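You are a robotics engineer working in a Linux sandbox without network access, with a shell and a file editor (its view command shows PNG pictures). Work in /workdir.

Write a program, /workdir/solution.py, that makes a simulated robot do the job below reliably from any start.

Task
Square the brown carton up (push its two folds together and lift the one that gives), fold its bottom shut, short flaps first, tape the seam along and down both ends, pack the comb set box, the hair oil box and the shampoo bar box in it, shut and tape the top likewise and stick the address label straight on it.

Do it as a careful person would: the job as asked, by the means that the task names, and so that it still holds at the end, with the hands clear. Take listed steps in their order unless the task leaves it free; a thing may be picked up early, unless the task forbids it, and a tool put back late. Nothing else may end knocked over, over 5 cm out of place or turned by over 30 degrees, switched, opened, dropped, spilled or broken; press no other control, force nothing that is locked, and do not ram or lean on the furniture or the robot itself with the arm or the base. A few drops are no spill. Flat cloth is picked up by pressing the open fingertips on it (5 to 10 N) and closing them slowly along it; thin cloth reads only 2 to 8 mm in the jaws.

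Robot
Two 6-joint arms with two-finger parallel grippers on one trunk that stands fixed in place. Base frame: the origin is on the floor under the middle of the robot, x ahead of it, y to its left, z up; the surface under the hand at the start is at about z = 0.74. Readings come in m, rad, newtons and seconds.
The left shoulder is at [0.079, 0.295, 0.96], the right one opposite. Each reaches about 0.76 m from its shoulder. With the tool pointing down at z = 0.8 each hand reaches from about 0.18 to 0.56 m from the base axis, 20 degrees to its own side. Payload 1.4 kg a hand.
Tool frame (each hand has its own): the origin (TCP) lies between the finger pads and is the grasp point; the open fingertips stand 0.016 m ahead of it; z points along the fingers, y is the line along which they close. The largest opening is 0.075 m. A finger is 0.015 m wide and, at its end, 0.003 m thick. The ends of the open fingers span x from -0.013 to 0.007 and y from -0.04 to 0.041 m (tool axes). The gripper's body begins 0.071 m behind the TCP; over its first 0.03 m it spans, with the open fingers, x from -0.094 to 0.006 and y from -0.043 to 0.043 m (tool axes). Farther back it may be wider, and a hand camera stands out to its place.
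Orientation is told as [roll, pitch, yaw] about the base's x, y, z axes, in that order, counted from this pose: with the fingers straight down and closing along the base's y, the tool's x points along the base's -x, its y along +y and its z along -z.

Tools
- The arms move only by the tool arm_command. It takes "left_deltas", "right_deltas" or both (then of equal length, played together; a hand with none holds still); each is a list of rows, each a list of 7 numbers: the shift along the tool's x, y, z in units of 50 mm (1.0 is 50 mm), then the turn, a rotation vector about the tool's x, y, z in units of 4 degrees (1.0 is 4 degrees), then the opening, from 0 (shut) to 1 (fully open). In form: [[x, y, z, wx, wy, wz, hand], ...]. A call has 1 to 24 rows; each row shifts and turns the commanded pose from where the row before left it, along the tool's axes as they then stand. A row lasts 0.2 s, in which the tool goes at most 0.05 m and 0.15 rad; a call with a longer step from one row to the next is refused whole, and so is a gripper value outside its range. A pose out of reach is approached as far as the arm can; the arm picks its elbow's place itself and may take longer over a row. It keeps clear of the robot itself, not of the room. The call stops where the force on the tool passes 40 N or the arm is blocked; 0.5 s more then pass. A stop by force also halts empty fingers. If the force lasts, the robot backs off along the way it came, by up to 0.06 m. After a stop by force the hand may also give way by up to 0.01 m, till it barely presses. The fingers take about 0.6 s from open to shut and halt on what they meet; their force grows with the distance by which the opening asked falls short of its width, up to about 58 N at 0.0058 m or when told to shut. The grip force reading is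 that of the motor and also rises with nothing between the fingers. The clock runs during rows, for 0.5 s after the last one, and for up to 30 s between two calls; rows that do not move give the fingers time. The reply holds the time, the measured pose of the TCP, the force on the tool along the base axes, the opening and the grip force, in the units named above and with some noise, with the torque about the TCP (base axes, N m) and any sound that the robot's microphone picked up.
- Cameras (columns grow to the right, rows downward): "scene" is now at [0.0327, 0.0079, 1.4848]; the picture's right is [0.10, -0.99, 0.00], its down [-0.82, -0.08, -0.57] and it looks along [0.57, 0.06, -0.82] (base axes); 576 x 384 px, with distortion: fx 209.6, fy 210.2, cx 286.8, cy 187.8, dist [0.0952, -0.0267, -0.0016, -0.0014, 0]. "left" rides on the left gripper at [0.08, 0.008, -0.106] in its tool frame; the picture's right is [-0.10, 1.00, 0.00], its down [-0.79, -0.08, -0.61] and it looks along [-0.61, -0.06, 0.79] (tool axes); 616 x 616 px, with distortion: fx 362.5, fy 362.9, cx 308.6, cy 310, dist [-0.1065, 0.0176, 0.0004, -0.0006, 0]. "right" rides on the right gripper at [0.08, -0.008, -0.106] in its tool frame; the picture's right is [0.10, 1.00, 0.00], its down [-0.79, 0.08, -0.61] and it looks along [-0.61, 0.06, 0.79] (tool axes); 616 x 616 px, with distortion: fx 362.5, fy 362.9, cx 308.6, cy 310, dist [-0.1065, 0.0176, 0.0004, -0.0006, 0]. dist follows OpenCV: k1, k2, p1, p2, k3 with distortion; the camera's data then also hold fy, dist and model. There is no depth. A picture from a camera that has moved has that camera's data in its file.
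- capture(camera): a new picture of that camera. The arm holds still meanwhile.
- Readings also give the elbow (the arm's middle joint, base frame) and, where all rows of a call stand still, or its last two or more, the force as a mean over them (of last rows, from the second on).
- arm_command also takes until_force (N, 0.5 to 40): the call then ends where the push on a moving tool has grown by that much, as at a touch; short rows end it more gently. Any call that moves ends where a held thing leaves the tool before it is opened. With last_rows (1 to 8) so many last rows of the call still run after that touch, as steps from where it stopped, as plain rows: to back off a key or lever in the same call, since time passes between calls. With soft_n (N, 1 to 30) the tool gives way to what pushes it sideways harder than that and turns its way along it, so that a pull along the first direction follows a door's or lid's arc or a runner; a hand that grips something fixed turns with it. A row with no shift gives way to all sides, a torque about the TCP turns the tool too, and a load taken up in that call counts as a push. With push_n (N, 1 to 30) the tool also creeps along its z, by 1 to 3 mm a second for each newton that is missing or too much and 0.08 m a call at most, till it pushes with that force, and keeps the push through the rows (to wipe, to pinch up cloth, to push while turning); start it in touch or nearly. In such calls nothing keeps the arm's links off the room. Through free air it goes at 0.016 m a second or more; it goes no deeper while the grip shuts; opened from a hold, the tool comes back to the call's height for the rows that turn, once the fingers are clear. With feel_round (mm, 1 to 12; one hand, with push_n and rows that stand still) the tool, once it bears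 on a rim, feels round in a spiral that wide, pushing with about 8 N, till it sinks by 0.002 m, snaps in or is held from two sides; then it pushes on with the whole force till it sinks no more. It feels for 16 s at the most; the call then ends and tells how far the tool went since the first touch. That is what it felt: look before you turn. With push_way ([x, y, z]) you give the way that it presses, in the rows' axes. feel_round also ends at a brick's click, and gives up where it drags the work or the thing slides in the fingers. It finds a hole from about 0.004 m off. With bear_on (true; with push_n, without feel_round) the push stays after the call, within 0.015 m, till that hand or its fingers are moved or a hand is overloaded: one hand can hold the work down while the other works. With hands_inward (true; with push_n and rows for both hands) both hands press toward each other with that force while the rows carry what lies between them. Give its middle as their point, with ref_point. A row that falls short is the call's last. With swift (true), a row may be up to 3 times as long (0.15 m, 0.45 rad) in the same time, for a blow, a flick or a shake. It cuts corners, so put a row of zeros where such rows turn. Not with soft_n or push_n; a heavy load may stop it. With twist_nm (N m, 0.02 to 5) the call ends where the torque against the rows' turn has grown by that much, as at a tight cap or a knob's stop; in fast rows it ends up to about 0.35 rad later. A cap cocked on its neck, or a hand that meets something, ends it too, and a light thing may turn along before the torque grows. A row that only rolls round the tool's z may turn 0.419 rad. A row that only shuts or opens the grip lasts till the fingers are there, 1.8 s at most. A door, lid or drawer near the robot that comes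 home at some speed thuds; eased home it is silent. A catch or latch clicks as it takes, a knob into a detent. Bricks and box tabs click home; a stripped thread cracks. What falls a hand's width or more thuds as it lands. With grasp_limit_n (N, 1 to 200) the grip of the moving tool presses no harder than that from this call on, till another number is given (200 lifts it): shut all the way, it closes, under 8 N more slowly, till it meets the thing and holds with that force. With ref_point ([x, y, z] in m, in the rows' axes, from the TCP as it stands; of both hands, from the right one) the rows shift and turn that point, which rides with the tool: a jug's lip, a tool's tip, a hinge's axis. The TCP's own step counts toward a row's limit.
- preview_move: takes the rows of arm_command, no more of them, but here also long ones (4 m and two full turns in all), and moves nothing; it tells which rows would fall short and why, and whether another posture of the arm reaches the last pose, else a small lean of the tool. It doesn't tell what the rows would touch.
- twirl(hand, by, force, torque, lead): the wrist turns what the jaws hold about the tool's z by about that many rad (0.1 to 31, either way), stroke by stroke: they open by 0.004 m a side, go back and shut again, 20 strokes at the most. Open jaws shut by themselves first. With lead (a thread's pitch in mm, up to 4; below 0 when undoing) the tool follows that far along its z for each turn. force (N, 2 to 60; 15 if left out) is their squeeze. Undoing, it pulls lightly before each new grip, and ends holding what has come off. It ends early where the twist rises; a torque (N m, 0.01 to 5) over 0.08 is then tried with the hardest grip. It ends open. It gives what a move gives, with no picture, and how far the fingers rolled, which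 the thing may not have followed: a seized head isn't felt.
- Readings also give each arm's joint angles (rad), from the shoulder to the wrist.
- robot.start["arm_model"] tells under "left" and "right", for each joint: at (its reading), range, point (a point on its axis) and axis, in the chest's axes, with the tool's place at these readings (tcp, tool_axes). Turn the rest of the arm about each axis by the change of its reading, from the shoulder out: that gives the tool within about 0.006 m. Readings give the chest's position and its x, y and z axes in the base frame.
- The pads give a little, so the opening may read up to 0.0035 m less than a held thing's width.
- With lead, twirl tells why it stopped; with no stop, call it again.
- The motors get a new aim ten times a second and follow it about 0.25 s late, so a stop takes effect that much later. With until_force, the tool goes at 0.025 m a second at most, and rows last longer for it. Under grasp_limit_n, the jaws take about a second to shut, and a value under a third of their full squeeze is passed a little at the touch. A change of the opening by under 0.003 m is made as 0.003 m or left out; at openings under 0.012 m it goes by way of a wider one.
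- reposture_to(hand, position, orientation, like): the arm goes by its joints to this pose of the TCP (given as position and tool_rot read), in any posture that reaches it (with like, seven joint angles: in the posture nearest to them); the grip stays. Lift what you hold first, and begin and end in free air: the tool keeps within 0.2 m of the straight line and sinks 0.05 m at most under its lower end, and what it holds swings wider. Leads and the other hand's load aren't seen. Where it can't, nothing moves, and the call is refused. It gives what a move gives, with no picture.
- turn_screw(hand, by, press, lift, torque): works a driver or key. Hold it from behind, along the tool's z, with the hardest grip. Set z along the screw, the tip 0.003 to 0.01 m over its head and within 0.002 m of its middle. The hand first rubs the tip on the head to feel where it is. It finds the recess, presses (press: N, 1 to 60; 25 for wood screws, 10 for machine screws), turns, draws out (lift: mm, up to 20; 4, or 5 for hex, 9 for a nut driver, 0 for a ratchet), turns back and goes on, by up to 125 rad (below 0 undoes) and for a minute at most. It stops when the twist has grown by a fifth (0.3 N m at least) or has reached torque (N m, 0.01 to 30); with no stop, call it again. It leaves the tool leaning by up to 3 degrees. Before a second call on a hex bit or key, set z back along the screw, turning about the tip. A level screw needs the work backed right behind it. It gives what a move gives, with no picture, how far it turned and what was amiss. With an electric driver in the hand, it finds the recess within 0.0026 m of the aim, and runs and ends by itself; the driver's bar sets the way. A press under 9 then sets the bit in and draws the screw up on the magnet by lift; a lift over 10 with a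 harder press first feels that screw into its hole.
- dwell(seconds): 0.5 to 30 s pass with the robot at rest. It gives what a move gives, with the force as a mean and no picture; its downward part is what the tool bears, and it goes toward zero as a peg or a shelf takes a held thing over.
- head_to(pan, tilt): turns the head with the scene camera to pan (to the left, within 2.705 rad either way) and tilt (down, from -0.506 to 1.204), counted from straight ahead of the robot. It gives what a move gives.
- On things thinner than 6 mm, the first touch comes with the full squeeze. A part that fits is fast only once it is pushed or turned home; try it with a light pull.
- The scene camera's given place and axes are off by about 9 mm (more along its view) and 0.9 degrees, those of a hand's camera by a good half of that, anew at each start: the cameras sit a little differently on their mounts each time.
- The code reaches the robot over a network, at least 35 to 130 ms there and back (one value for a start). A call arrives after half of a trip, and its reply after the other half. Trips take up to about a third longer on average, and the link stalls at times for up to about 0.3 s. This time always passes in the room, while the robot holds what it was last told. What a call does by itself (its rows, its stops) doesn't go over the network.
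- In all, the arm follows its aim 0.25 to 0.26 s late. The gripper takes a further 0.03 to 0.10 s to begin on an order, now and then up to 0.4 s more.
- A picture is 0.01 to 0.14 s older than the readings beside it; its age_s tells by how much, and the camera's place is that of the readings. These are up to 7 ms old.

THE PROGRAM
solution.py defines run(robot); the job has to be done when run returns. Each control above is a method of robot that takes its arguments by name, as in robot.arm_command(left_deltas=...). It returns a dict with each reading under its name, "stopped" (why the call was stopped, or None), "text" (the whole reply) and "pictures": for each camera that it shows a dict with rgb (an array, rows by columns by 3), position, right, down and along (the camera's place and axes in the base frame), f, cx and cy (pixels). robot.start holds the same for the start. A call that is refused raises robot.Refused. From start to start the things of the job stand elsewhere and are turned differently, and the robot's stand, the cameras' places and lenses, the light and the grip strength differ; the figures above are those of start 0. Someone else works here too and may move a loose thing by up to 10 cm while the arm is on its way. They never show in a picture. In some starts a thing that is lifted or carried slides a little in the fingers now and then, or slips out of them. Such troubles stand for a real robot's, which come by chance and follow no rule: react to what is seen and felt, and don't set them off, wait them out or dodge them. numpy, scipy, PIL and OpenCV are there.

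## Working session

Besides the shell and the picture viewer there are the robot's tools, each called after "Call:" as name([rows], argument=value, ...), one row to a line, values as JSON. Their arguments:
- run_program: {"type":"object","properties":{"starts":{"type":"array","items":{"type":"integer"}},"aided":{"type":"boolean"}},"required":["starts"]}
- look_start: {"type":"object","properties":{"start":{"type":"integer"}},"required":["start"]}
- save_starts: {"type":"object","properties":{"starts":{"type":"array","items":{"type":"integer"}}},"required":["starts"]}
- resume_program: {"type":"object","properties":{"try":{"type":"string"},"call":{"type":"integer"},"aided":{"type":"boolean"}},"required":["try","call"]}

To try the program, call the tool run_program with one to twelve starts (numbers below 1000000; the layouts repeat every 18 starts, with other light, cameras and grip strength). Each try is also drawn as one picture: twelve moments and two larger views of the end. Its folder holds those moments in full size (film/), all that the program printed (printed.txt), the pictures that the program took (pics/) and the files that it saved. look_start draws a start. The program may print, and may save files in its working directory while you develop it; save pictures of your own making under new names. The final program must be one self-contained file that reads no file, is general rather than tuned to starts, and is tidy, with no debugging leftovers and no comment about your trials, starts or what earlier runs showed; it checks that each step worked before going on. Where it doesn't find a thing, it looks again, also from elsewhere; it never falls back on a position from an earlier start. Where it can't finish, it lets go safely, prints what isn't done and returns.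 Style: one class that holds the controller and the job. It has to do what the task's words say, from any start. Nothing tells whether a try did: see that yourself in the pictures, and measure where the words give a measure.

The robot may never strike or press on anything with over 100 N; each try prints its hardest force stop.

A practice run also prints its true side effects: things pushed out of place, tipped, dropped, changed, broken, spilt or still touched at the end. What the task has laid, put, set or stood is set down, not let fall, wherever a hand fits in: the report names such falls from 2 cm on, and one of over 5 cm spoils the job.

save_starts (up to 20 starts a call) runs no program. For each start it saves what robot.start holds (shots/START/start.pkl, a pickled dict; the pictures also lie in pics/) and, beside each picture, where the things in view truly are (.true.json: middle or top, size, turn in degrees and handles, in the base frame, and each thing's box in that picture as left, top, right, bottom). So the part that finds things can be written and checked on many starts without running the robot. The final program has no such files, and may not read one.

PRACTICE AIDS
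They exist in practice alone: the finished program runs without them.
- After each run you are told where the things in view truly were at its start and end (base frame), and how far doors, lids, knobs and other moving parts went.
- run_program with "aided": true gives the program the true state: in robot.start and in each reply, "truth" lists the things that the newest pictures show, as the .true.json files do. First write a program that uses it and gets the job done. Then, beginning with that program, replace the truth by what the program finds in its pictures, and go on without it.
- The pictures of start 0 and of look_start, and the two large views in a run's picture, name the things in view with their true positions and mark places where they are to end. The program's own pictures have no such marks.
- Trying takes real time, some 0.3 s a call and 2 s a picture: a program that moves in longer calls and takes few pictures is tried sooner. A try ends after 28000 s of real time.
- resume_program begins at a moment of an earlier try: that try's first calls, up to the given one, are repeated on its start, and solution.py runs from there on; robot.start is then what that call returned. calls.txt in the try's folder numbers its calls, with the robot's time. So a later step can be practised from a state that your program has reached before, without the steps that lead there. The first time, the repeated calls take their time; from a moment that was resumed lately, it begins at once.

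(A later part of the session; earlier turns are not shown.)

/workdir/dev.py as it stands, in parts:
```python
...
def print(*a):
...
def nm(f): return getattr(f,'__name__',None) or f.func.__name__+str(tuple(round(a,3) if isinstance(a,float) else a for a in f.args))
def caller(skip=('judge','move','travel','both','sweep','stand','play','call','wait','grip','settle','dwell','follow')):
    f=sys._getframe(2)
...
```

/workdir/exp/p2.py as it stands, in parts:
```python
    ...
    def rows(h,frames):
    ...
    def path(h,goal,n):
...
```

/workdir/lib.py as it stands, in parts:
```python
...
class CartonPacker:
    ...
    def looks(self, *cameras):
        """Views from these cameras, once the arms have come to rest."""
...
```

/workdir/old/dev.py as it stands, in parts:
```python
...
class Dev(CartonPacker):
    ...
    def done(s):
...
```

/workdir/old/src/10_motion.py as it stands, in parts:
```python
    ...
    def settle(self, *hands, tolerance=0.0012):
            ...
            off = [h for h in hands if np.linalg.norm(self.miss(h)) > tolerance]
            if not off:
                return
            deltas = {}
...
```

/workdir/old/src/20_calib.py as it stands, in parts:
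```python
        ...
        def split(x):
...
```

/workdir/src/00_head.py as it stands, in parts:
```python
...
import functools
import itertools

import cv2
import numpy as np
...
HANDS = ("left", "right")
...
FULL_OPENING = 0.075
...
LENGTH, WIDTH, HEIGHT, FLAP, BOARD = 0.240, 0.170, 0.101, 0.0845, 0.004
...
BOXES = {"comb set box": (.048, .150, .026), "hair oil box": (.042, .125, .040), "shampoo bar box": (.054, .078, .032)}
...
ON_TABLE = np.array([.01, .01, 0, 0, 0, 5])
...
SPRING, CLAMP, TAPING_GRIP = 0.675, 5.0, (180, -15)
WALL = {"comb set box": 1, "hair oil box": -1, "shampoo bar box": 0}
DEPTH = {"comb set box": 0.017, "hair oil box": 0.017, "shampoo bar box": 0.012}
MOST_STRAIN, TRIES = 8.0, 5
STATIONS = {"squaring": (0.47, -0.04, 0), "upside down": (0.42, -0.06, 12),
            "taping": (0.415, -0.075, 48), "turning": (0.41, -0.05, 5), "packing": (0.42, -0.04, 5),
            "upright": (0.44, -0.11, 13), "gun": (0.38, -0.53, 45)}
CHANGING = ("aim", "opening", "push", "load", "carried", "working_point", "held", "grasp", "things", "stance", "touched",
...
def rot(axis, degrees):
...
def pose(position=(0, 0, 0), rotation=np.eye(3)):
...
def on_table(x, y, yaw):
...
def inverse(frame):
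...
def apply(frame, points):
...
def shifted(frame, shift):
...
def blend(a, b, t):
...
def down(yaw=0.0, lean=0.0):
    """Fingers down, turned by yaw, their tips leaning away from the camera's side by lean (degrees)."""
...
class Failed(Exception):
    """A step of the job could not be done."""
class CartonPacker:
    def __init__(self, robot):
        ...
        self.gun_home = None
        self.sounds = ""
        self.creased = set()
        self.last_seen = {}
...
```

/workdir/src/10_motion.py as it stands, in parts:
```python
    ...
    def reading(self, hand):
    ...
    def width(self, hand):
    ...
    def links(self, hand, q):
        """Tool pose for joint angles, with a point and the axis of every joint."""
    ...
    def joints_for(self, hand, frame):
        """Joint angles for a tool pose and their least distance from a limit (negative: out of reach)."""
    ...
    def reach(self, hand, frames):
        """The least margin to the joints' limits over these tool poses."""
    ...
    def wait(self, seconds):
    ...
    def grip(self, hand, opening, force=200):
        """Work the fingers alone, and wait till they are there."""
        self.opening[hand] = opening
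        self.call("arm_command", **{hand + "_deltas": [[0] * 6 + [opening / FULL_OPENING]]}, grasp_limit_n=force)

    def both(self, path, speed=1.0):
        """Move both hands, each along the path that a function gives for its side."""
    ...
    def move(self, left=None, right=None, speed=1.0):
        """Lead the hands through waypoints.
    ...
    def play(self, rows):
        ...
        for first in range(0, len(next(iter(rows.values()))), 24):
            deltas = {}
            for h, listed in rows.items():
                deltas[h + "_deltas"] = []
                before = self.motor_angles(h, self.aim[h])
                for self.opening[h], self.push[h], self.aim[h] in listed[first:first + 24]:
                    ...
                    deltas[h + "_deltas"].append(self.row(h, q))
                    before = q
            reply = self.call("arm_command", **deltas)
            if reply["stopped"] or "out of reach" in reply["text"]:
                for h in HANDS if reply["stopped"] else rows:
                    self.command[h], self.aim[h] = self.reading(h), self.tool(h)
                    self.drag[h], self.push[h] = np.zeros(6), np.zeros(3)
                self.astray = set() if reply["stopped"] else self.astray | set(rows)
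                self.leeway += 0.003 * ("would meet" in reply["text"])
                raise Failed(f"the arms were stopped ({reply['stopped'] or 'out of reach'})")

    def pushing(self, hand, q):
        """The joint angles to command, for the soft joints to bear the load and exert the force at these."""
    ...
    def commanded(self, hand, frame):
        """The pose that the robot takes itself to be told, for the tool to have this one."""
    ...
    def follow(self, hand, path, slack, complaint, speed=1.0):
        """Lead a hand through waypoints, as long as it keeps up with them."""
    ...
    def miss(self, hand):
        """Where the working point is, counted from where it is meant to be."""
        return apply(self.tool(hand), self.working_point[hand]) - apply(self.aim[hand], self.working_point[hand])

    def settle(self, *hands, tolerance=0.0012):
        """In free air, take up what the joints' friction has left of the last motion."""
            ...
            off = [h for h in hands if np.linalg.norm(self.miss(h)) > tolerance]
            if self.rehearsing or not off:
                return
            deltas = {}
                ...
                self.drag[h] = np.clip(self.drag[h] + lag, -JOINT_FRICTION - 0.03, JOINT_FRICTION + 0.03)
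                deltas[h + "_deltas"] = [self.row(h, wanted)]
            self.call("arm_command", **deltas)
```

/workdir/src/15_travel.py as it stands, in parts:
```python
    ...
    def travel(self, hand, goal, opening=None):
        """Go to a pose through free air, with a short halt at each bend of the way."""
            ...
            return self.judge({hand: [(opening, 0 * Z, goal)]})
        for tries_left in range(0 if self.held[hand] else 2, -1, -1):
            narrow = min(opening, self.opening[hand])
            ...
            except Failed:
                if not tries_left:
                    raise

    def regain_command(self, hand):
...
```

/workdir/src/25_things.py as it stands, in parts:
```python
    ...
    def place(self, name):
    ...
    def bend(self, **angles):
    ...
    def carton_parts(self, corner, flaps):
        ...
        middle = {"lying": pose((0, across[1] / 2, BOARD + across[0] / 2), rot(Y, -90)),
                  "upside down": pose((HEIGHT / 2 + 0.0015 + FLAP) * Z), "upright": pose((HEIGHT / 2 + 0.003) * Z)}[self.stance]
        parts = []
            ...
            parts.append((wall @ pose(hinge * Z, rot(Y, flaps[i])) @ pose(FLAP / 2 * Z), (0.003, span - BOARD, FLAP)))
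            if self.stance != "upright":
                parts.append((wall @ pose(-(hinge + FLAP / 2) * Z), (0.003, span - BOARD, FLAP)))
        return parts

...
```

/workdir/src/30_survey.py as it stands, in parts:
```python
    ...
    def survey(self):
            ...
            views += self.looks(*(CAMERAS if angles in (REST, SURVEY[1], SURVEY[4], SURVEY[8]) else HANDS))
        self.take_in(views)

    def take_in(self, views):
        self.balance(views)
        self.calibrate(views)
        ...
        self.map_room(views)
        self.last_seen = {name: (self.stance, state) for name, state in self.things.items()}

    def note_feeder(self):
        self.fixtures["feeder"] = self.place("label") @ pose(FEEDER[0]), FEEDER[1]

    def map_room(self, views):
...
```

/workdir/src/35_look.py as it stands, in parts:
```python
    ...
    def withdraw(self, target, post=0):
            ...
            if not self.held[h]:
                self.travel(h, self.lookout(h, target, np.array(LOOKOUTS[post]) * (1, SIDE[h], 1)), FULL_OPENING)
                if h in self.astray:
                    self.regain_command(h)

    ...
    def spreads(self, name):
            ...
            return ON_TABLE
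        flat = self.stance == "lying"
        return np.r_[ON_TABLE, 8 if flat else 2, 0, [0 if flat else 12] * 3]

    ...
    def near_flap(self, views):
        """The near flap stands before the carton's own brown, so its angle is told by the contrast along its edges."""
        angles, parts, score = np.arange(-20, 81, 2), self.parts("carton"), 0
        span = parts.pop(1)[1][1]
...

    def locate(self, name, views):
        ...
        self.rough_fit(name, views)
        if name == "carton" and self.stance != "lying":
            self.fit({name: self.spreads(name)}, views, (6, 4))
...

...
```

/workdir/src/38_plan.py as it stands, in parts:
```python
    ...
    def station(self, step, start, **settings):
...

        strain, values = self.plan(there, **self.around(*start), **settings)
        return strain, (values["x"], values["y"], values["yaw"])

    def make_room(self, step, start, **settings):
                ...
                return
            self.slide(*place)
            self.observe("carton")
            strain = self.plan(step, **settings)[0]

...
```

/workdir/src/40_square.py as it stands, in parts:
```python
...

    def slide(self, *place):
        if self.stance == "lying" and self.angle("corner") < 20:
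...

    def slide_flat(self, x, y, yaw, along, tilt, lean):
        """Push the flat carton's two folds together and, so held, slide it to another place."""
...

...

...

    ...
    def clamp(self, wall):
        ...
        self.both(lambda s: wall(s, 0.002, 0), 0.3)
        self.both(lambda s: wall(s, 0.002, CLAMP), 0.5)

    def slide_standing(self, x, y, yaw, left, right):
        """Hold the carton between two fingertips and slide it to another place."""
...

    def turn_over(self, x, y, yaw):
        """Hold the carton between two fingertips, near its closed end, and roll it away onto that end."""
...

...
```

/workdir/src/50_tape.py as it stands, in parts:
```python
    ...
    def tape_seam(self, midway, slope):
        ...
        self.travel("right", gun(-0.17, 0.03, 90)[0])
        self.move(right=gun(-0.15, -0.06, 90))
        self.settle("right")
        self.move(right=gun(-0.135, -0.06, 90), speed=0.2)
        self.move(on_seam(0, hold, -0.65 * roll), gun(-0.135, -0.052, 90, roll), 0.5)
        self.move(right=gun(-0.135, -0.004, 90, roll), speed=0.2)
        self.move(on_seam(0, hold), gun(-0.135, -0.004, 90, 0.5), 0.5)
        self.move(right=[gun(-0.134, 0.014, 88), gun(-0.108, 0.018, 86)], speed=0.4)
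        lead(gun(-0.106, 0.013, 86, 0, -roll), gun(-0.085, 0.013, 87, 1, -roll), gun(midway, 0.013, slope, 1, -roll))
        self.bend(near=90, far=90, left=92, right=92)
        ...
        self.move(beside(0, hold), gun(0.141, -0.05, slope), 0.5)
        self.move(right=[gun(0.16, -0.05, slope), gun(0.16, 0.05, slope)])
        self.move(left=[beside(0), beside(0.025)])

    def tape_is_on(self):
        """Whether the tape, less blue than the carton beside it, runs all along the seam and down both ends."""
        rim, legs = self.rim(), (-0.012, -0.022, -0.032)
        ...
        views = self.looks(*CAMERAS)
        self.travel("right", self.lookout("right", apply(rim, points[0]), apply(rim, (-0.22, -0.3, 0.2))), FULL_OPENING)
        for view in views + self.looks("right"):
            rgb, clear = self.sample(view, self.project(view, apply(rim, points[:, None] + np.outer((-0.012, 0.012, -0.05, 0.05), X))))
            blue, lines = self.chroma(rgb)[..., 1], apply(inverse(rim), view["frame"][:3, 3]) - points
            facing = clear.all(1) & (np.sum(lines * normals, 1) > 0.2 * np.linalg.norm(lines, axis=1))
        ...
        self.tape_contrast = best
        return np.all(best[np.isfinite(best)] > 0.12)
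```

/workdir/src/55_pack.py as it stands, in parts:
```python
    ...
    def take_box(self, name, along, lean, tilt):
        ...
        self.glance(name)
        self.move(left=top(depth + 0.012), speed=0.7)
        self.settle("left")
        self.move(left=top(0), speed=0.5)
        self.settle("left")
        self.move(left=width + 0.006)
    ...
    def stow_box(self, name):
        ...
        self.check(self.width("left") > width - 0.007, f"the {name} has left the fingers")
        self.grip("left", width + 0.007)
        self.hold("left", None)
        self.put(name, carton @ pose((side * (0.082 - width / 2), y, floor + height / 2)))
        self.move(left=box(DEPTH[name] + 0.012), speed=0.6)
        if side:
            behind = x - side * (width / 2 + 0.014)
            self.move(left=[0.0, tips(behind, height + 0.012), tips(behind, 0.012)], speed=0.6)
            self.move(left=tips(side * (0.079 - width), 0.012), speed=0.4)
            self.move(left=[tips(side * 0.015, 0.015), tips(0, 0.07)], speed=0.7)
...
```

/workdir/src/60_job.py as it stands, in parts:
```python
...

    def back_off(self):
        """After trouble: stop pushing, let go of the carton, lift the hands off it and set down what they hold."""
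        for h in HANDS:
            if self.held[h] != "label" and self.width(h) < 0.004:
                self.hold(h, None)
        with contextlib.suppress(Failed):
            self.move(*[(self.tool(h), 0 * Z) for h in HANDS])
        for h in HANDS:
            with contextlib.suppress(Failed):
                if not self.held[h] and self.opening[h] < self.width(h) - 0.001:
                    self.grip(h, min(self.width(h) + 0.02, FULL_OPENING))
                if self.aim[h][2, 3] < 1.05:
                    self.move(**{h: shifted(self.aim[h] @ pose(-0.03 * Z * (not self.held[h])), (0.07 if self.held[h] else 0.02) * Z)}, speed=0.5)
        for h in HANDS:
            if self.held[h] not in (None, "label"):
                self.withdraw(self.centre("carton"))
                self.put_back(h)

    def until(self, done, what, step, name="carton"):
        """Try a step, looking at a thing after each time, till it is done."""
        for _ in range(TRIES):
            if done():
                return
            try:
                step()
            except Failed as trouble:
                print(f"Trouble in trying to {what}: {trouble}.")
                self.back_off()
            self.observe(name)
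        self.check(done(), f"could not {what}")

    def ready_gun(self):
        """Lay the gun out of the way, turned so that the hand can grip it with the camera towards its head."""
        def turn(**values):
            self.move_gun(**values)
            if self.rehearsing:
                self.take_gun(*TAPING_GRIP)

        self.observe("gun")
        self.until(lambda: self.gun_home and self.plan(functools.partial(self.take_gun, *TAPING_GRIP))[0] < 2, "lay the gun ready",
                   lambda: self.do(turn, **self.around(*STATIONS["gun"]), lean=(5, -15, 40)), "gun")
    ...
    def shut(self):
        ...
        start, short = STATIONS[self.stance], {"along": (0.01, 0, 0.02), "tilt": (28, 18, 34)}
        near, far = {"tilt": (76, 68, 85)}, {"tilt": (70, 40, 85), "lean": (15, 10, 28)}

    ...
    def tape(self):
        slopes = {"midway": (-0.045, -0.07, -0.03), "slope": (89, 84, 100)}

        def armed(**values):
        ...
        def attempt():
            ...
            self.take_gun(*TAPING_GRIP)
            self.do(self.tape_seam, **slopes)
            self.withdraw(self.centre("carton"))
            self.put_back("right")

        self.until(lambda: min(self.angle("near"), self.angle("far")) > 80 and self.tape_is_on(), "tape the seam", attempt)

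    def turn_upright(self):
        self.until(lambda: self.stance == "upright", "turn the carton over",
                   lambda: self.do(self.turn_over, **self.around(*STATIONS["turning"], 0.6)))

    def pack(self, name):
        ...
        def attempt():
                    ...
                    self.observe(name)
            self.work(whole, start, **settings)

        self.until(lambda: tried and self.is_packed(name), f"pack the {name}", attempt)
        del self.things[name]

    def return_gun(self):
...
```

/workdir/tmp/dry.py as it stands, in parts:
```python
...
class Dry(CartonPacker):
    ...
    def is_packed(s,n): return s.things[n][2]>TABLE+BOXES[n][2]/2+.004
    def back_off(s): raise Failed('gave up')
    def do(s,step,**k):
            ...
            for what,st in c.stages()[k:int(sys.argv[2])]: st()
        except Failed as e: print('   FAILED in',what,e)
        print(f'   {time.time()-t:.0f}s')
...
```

```bash
cd /workdir && python3 - <<'EOF'
import sys;sys.path.insert(0,'tmp')
from sub import sub
sub('src/00_head.py','import itertools\n','import itertools\nimport re\n',
'''"upright": (0.44, -0.11, 13)''','''"upright": (0.45, -0.135, 6)''',
'''MOST_STRAIN, TRIES = 8.0, 5
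''','''MOST_STRAIN, TRIES = 8.0, 5
STANDING = ("upside down", "upright")
''',
'''        self.sounds = ""
''','''        self.sounds, self.lost = "", None
''')
sub('src/10_motion.py','''            deltas = {}
            for h, listed in rows.items():
                deltas[h + "_deltas"] = []
''','''            deltas, sent = {h + "_deltas": [] for h in rows}, {h: [] for h in rows}
            for h, listed in rows.items():
''','''                    before = q
            reply = self.call("arm_command", **deltas)
            if reply["stopped"] or "out of reach" in reply["text"]:
                for h in HANDS if reply["stopped"] else rows:
                    self.command[h], self.aim[h] = self.reading(h), self.tool(h)
                    self.drag[h], self.push[h] = np.zeros(6), np.zeros(3)
                self.astray = set() if reply["stopped"] else self.astray | set(rows)
                self.leeway += 0.003 * ("would meet" in reply["text"])
                raise Failed(f"the arms were stopped ({reply['stopped'] or 'out of reach'})")
''','''                    sent[h].append((self.opening[h], self.push[h], self.command[h]))
                    before = q
            self.send(deltas, sent)

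    def send(self, deltas, sent=None):
        """Make a call of rows. Where it is cut short, work out from what was sent how the robot is now commanded."""
        reply = self.call("arm_command", **deltas)
        why = "" if self.rehearsing else reply["stopped"] or "".join(re.findall(".*out of reach.*", reply["text"]))
        if not why:
            return
        row = re.search(r"row (\\d+)", why)
        for h in sent if sent and row else ():
            self.opening[h], self.push[h], self.command[h] = sent[h][min(int(row[1]), len(sent[h])) - 1]
        for h in HANDS:
            if reply["stopped"]:
                self.command[h], self.push[h], self.astray = self.reading(h), np.zeros(3), set()
            elif f"{h} hand" in why:
                self.command[h] = self.links(h, self.pushing(h, self.joints_for(h, self.reading(h))[0]))[0]
                self.astray.add(h)
            if reply["stopped"] or h + "_deltas" in deltas:
                self.aim[h], self.drag[h] = self.tool(h), np.zeros(6)
        self.leeway += 0.002 * ("would meet" in why)
        raise Failed(f"the arms were stopped ({why.split(';')[0]})")
''','''        self.call("arm_command", **{hand + "_deltas": [[0] * 6 + [opening / FULL_OPENING]]}, grasp_limit_n=force)''',
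'''        self.call("arm_command", **{hand + "_deltas": [[0] * 6 + [opening / FULL_OPENING]]}, grasp_limit_n=force)''',
'''        """Where the working point is, counted from where it is meant to be."""
''','''        """Where the working point is, counted from where it is meant to be."""
        if self.rehearsing:
            return np.zeros(3)
''','''            if self.rehearsing or not off:
                return''','''            if not off:
                return''','''                deltas[h + "_deltas"] = [self.row(h, wanted)]
            self.call("arm_command", **deltas)''','''                deltas[h + "_deltas"] = [self.row(h, wanted)]
            self.send(deltas)''',
'''        reply = self.call("arm_command", **deltas)
        why = "" if self.rehearsing else reply''','''        reply = self.call("arm_command", **deltas)
        why = reply''')
sub('src/15_travel.py','''range(0 if self.held[hand] else 2, -1, -1)''','''(2, 1, 0)''','''                if not tries_left:''','''                if self.state["stopped"] or not tries_left:''')
sub('src/25_things.py','''                  "upside down": pose((HEIGHT / 2 + 0.0015 + FLAP) * Z), "upright": pose((HEIGHT / 2 + 0.003) * Z)}[self.stance]''',
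'''                  "upside down": pose((HEIGHT / 2 + 0.0015 + FLAP) * Z), "upright": pose((HEIGHT / 2 + 0.003) * Z),
                  "on its side": pose((FLAP / 2 - 0.001, 0, 0.0865), rot(Y, -90))}[self.stance]''',
'''            if self.stance != "upright":
                parts.append((wall @ pose(-(hinge + FLAP / 2) * Z), (0.003, span - BOARD, FLAP)))
        return parts''','''            if self.stance in ("lying", "upside down"):
                parts.append((wall @ pose(-(hinge + FLAP / 2) * Z), (0.003, span - BOARD, FLAP)))
        return parts + [(middle @ pose(-HEIGHT / 2 * Z), (WIDTH, LENGTH, 0.003))] * (self.stance == "on its side")''')
sub('src/30_survey.py','''        self.take_in(views)

    def take_in(self, views):
''','')
sub('src/30_survey.py','''        self.last_seen = {name: (self.stance, state) for name, state in self.things.items()}
''','''        self.last_seen = {name: (self.stance, state) for name, state in self.things.items()}
        for name in [name for name, (agreement, _) in self.seen.items() if agreement < 0.55]:
            self.observe(name)
        self.note_feeder()
''')
sub('src/35_look.py','''FULL_OPENING)
                if h in self.astray:
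                    self.regain_command(h)''','''FULL_OPENING)
            if h in self.astray and not self.rehearsing:
                self.regain_command(h)''',
'''        flat = self.stance == "lying"
        return np.r_[ON_TABLE, 8 if flat else 2, 0, [0 if flat else 12] * 3]''','''        return np.r_[ON_TABLE, 8 if self.stance == "lying" else 2, 0, [12 * (self.stance in STANDING)] * 3]''',
'''np.arange(-20, 81, 2), self.parts("carton"), 0''','''np.arange(max(-20, self.angle("near") - 56), 81, 2), self.parts("carton"), 0''',
'''        if name == "carton" and self.stance != "lying":''','''        if name == "carton" and self.stance in STANDING:''')
sub('src/38_plan.py','''        strain, values = self.plan(there, **self.around(*start), **settings)
        return strain, (values["x"], values["y"], values["yaw"])
''','''        def slid(x, y, yaw, **values):
            slide(x, y, yaw, **{name: values.pop("slide " + name) for name in ways})
            self.withdraw(self.centre("carton"))
            step(**values)

        slide, ways = self.sliding()
        strain, values = self.plan(there, **self.around(*start), **settings)
        if self.plan(functools.partial(slide, values["x"], values["y"], values["yaw"]), **ways)[0] > 1.5:
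            strain, values = self.plan(slid, **self.around(*start), **settings, **{"slide " + n: way for n, way in ways.items()})
        return strain, (values["x"], values["y"], values["yaw"])
''','''            self.slide(*place)
''','''            self.do(self.sliding()[0], **self.around(*place, 0.04), **self.sliding()[1])
''')
s=open('src/40_square.py').read()
a=s.index('    def slide(self, *place):');b=s.index('    def slide_flat')
s=s[:a]+'''    def sliding(self):
        """The step that slides the carton as it now is, and that step's settings."""
        if self.stance == "lying":
            return self.slide_flat, {"along": (0, -0.09, 0.09), "tilt": (14, 10, 30), "lean": (10, -20, 35)}
        return self.slide_standing, {"left": (0, -40, 60), "right": (45, -40, 60)}

'''+s[b:]
a=s.index('    def turn_over(')
s=s[:a]+'''    def roll_over(self, x, y, yaw):
        """Hold the carton between two fingertips, near its closed end, and roll it away by a quarter turn.

        The stages give its turn from upside down, where the edge that it rests on is and how hard the hands bear down.
        """
        length, goal, first = HEIGHT + FLAP + 0.001, on_table(x, y, yaw), self.stance == "upside down"
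        halfway = pose((0.01 - length / 2) * X)
        stages = [(0, .0865, 0), (10, .05, 0), (20, .01, 0), (32, -.03, 0), (42, -.03, 1), (52, -.03, 1), (62, -.03, 1),
                  (72, -.03, 0), (81, -.03, 0), (90, -.03, 0), (90.1, .01, 0)] if first else \\
                 [(90.1, .01, 0), (91, .01, 3), (100, .01, 3), (110, .01, 3), (120, .01, 2.5), (130, .01, 2), (140, 0, 0),
                  (150, -.02, 0), (165, -.05, 0), (180, -.0865, 0)]
        rolled = [pose(pivot * X, rot(Y, turn)) @ pose((-0.0865, 0, -length * (turn > 90))) for turn, pivot, _ in stages]
        start = self.place("carton") @ (np.eye(4) if first else inverse(halfway))

        def wall(side, gap, force, frame=start, stage=0, up=0.0):
            (turn, _, press), (out, _, height) = stages[stage], apply(rolled[stage], (-0.066, 0, 0.164))
            return self.end_wall(side, frame, out, height + up, gap, force, (side < 0) * np.interp(turn, (90, 180), (50, 15)), -press)

        turning, own = [blend(start, goal, t) for t in (0.25, 0.5, 0.75, 1)], inverse(start @ rolled[0]) @ self.place("carton")
        self.sweep("carton", *[frame @ rolled[0] @ own for frame in turning], *[goal @ frame @ own for frame in rolled[1::2]])
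        self.clamp(wall)
        self.stance = "on its side" if first else "upright"
        self.bend(corner=90, near=0, left=0, far=0, right=0)
        self.stand("carton", goal @ halfway if first else goal)
        self.both(lambda s: [wall(s, 0.002, CLAMP, place, 0, 0.004 * first) for place in turning], 0.5)
        self.both(lambda s: [wall(s, 0.002, CLAMP, goal, i) for i in range(1, len(stages))] + [wall(s, 0.002, 0, goal, -1)], 0.5)
        self.both(lambda s: wall(s, 0.03, 0, goal, -1, 0.01))
'''
s=s.replace('''        self.both(lambda s: wall(s, 0.002, CLAMP), 0.5)
''','''        self.both(lambda s: wall(s, 0.002, CLAMP), 0.5)
        self.check(abs((self.miss("left") - self.miss("right")) @ self.place("carton")[:3, 1]) < 0.012, "the carton is not between the hands")
''')
open('src/40_square.py','w').write(s)
sub('src/50_tape.py','''        self.move(right=gun(-0.15, -0.06, 90))
        self.settle("right")
        self.move(right=gun(-0.135, -0.06, 90), speed=0.2)
        self.move(on_seam(0, hold, -0.65 * roll), gun(-0.135, -0.052, 90, roll), 0.5)
        self.move(right=gun(-0.135, -0.004, 90, roll), speed=0.2)
''','''        self.move(right=gun(-0.15, -0.064, 90))
        self.settle("right")
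        self.move(right=gun(-0.135, -0.064, 90), speed=0.2)
        self.move(on_seam(0, hold, -0.65 * roll), gun(-0.135, -0.057, 90, roll), 0.5)
        self.move(right=gun(-0.135, -0.004, 90, roll), speed=0.2)
        landing = -0.105 + np.clip(self.miss("right") @ rim[:3, 1] - 0.01, 0, 0.012)
''','''gun(-0.108, 0.018, 86)], speed=0.4)
        lead(gun(-0.106, 0.013, 86, 0, -roll)''','''gun(landing - 0.002, 0.018, 86)], speed=0.4)
        lead(gun(landing, 0.013, 86, 0, -roll)''',
'''        self.move(right=[gun(0.16, -0.05, slope), gun(0.16, 0.05, slope)])
        self.move(left=[beside(0), beside(0.025)])
''','''        self.move(right=gun(0.155, -0.05, slope))
        self.move(left=[beside(0), beside(0.025)])
        self.withdraw(rim[:3, 3])
        self.move(right=[gun(0.16, -0.05, slope), gun(0.16, 0.05, slope)])
''','''"""Whether the tape, less blue than the carton beside it,''','''"""Whether the tape, redder and less blue than the carton beside it,''',
'''        self.travel("right", self.lookout("right", apply(rim, points[0]), apply(rim, (-0.22, -0.3, 0.2))), FULL_OPENING)
        for view in views + self.looks("right"):
''','''        self.travel("right", self.lookout("right", apply(rim, points[0]), apply(rim, (-0.22, -0.3, 0.2))))
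        for opening in (FULL_OPENING, 0.0):
            self.grip("right", opening)
            views += self.looks("right")
        for view in views:
''','''            blue, lines = self.chroma(rgb)[..., 1], apply''','''            blue, lines = self.chroma(rgb) @ (-1, 1), apply''',
'''best[np.isfinite(best)] > 0.12)''','''best[np.isfinite(best)] > 0.13)''')
sub('src/55_pack.py','''        self.move(left=top(depth + 0.012), speed=0.7)
        self.settle("left")
        self.move(left=top(0), speed=0.5)
''','''        self.follow("left", [top(0.041), top(depth + 0.012)], 0.012, "something is in the hand's way", 0.7)
        self.settle("left")
        self.follow("left", [top(depth / 2), top(0)], 0.012, "something is in the hand's way", 0.5)
''','''        self.grip("left", width + 0.007)''','''        self.grip("left", width + 0.007 + 0.005 * abs(side))''',
'''        self.move(left=box(DEPTH[name] + 0.012), speed=0.6)
        if side:
            behind = x - side * (width / 2 + 0.014)
            self.move(left=[0.0, tips(behind, height + 0.012), tips(behind, 0.012)], speed=0.6)
''','''        self.move(left=box(0.055), speed=0.6)
        if side:
            behind = x - side * (width / 2 + 0.014)
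            self.grip("left", 0.0, 9)
            self.check(self.width("left") < 0.004, f"the {name} hangs between the fingers")
            self.follow("left", [tips(behind, height + 0.012), tips(behind, 0.012)], 0.014, f"there is no gap beside the {name}", 0.6)
''')
s=open('src/60_job.py').read()
a=s.index('    def back_off');b=s.index('    def ready_gun')
s=s[:a]+'''    def back_off(self):
        """After trouble: stop pushing, let go of what is not meant to be carried and lift the hands."""
        with contextlib.suppress(Failed):
            self.move(*[(self.tool(h), 0 * Z) for h in HANDS])
            self.wait(1)
        for h in HANDS:
            if self.held[h] not in (None, "label") and self.width(h) < 0.008:
                self.lost = self.held[h]
                self.hold(h, None)
            with contextlib.suppress(Failed):
                if not self.held[h] and self.opening[h] < self.width(h) - 0.001:
                    self.grip(h, min(self.width(h) + 0.012, FULL_OPENING))
                if self.aim[h][2, 3] < 1.05:
                    self.move(**{h: shifted(self.aim[h] @ pose(-0.03 * Z * (not self.held[h])), (0.07 if self.held[h] else 0.02) * Z)}, speed=0.5)

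    def clear_up(self):
        """Set down what the hands still hold, and look where a thing that slipped from them has got to."""
        for h in HANDS:
            if self.held[h] not in (None, "label"):
                self.withdraw(self.centre("carton"))
                self.put_back(h)
        lost, self.lost = self.lost, None
        if lost:
            self.observe(lost)

    def until(self, done, what, step, name="carton"):
        """Try a step, looking at a thing after each time, till it is done."""
        for tried in range(TRIES + 1):
            try:
                if tried:
                    self.clear_up()
                    self.observe(name)
                if done():
                    return
                if tried < TRIES:
                    step()
            except Failed as trouble:
                print(f"Trouble in trying to {what}: {trouble}.")
                self.back_off()
        raise Failed(f"could not {what}")

'''+s[b:]
open('src/60_job.py','w').write(s)
sub('src/60_job.py','''{"tilt": (70, 40, 85), "lean"''','''{"tilt": (60 if self.stance == "upright" else 70, 35, 85), "lean"''',
'''        slopes = {"midway": (-0.045, -0.07, -0.03), "slope": (89, 84, 100)}
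''','''        slopes, tried = {"midway": (-0.045, -0.07, -0.03), "slope": (89, 84, 100)}, []
''','''            self.do(self.tape_seam, **slopes)
            self.withdraw(self.centre("carton"))
            self.put_back("right")

        self.until(lambda: min(self.angle("near"), self.angle("far")) > 80 and self.tape_is_on(), "tape the seam", attempt)
''','''            tried.append(True)
            self.do(self.tape_seam, **slopes)

        self.until(lambda: tried and self.tape_is_on(), "tape the seam", attempt)
        self.bend(near=90, far=90)
''','''        self.until(lambda: self.stance == "upright", "turn the carton over",
                   lambda: self.do(self.turn_over, **self.around(*STATIONS["turning"], 0.6)))
''','''        def roll(**place):
            self.roll_over(**place)
            if self.rehearsing and self.stance != "upright":
                self.roll_over(**place)

        self.until(lambda: self.stance == "upright", "turn the carton over", lambda: self.do(roll, **self.around(*STATIONS["turning"], 0.6)))
''','''            self.work(whole, start, **settings)

        self.until(lambda: tried and self.is_packed(name), f"pack the {name}", attempt)
        del self.things[name]
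''','''            self.make_room(whole, start, **settings)
            neighbour = next((n for n in BOXES if n != name and WALL[n] and n in self.things), None)
            if neighbour and self.plan(whole, **settings)[0] > 3:
                return self.pack(neighbour)
            self.do(whole, **settings)

        if name in self.things:
            self.until(lambda: tried and self.is_packed(name), f"pack the {name}", attempt)
            del self.things[name]
''','''n != name and WALL[n] and n in self.things''','''WALL[name] > 0 > WALL[n] and n in self.things''')
EOF
grep -n "turn_over\|take_in\|\.slide(" src/*.py dev.py tmp/fake2.py tmp/dry.py | cut -c1-120; sed -i "s/def back_off(s): raise Failed('gave up')/def back_off(s): raise RuntimeError('gave up')/; s/except Failed as e: print('   FAILED in'/except (Failed,RuntimeError) as e: print('   FAILED in'/" tmp/dry.py; sed -i "s/'settle','dwell','follow')/'settle','dwell','follow','send')/" dev.py; ./build.sh exp/all.py && (python3 -u tmp/dry.py 20:4,19:9,31:6 13 > tmp/a.txt 2>&1 & python3 -u tmp/dry.py 24:5,21:9,26:8 13 > tmp/b.txt 2>&1; wait; cat tmp/a.txt tmp/b.txt | cut -c1-220)
```

```text
tmp/fake2.py:4:def take_in(s,v):
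tmp/fake2.py:6:g['CartonPacker'].take_in=take_in
076_start20 4 [ 0.409 -0.069 17.94 ]
   slide [ 0.426 -0.092 44.598]
     station take_box('shampoo bar box',) 4.29 [ 0.42  -0.037  6.258]  2s
     station drawn 469.06 [ 0.42  -0.038  4.554]  3s
   slide [ 0.456 -0.136  4.941]
   slide [ 0.44  -0.075 47.31 ]
   47s
076_start19 9 [ 0.412 -0.061 -2.772]
     station whole 14.86 [ 0.409 -0.177  2.603]  17s
   slide [ 0.409 -0.177  2.603]
   shut_near 0.90 {'tilt': 76.0} right-reach=0.9@shut_near+17 0s
   slide [ 0.431 -0.112 43.142]
   55s
076_start31 6 [ 0.415 -0.124 -3.308]
     station take_box('comb set box',) 5.42 [ 0.464 -0.067  8.856] left-hair oil box=2.8@take_box+12 left-body=2.7@take_box+12 12s
     station drawn 31.92 [ 0.425 -0.035  4.019] left-label=0.5@slide_standing+14 5s
     station drawn 4.83 [ 0.422 -0.054  7.654]  5s
     station whole 5.40 [ 0.413 -0.041  8.089]  3s
   slide [ 0.413 -0.041  8.089]
     station take_box('comb set box',) 1.95 [ 0.463 -0.081  2.991] left-body=1.9@take_box+12 11s
     station drawn 31.92 [ 0.468 -0.074  2.946] left-body=29.8@draw_box+11 comb set box-table=2.1@draw_box+13 17s
   slide [ 0.421 -0.061  3.312]
   slide [ 0.495 -0.153  1.639]
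   slide [ 0.409 -0.102 43.627]
   125s
076_start24 5 [ 0.431 -0.082 46.077]
     station take_box('shampoo bar box',) 1.26 [ 0.418 -0.036  5.199]  2s
     station drawn 1685.81 [ 0.422 -0.041  3.778]  3s
   slide [ 0.45  -0.135  6.   ]
   slide [ 0.445 -0.074 47.485]
   45s
076_start21 9 [ 0.434 -0.053  4.341]
     station whole 3.17 [ 0.343 -0.2   -5.059] carton-table=0.5@slide_standing+11 38s
   slide [ 0.346 -0.2   -4.99 ]
   slide [ 0.406 -0.125 37.124]
   109s
076_start26 8 [ 0.45  -0.043  0.351]
   slide [ 0.49  -0.141  3.988]
   slide [ 0.421 -0.11  42.033]
   move_gun 0.53 {'x': 0.386, 'y': -0.332, 'yaw': -16.0, 'lean': 29.0} right-cloth 4=0.5@take_gun+11 1s
   48s
```

```bash
cd /workdir && ls && wc -c src/*
```

```text
b.sh
build.sh
dev.py
exp
l.sh
lib.py
log.txt
old
p.sh
pics
runs
shots
solution.py
src
start0
steps.py
tmp
v.sh
 11713 src/00_head.py
 13222 src/10_motion.py
  3979 src/15_travel.py
  7406 src/20_calib.py
 15287 src/25_things.py
  4236 src/30_survey.py
  7186 src/35_look.py
  6350 src/38_plan.py
 10493 src/40_square.py
  4436 src/45_flaps.py
  7344 src/50_tape.py
  7001 src/55_pack.py
  9139 src/60_job.py
107792 total
```

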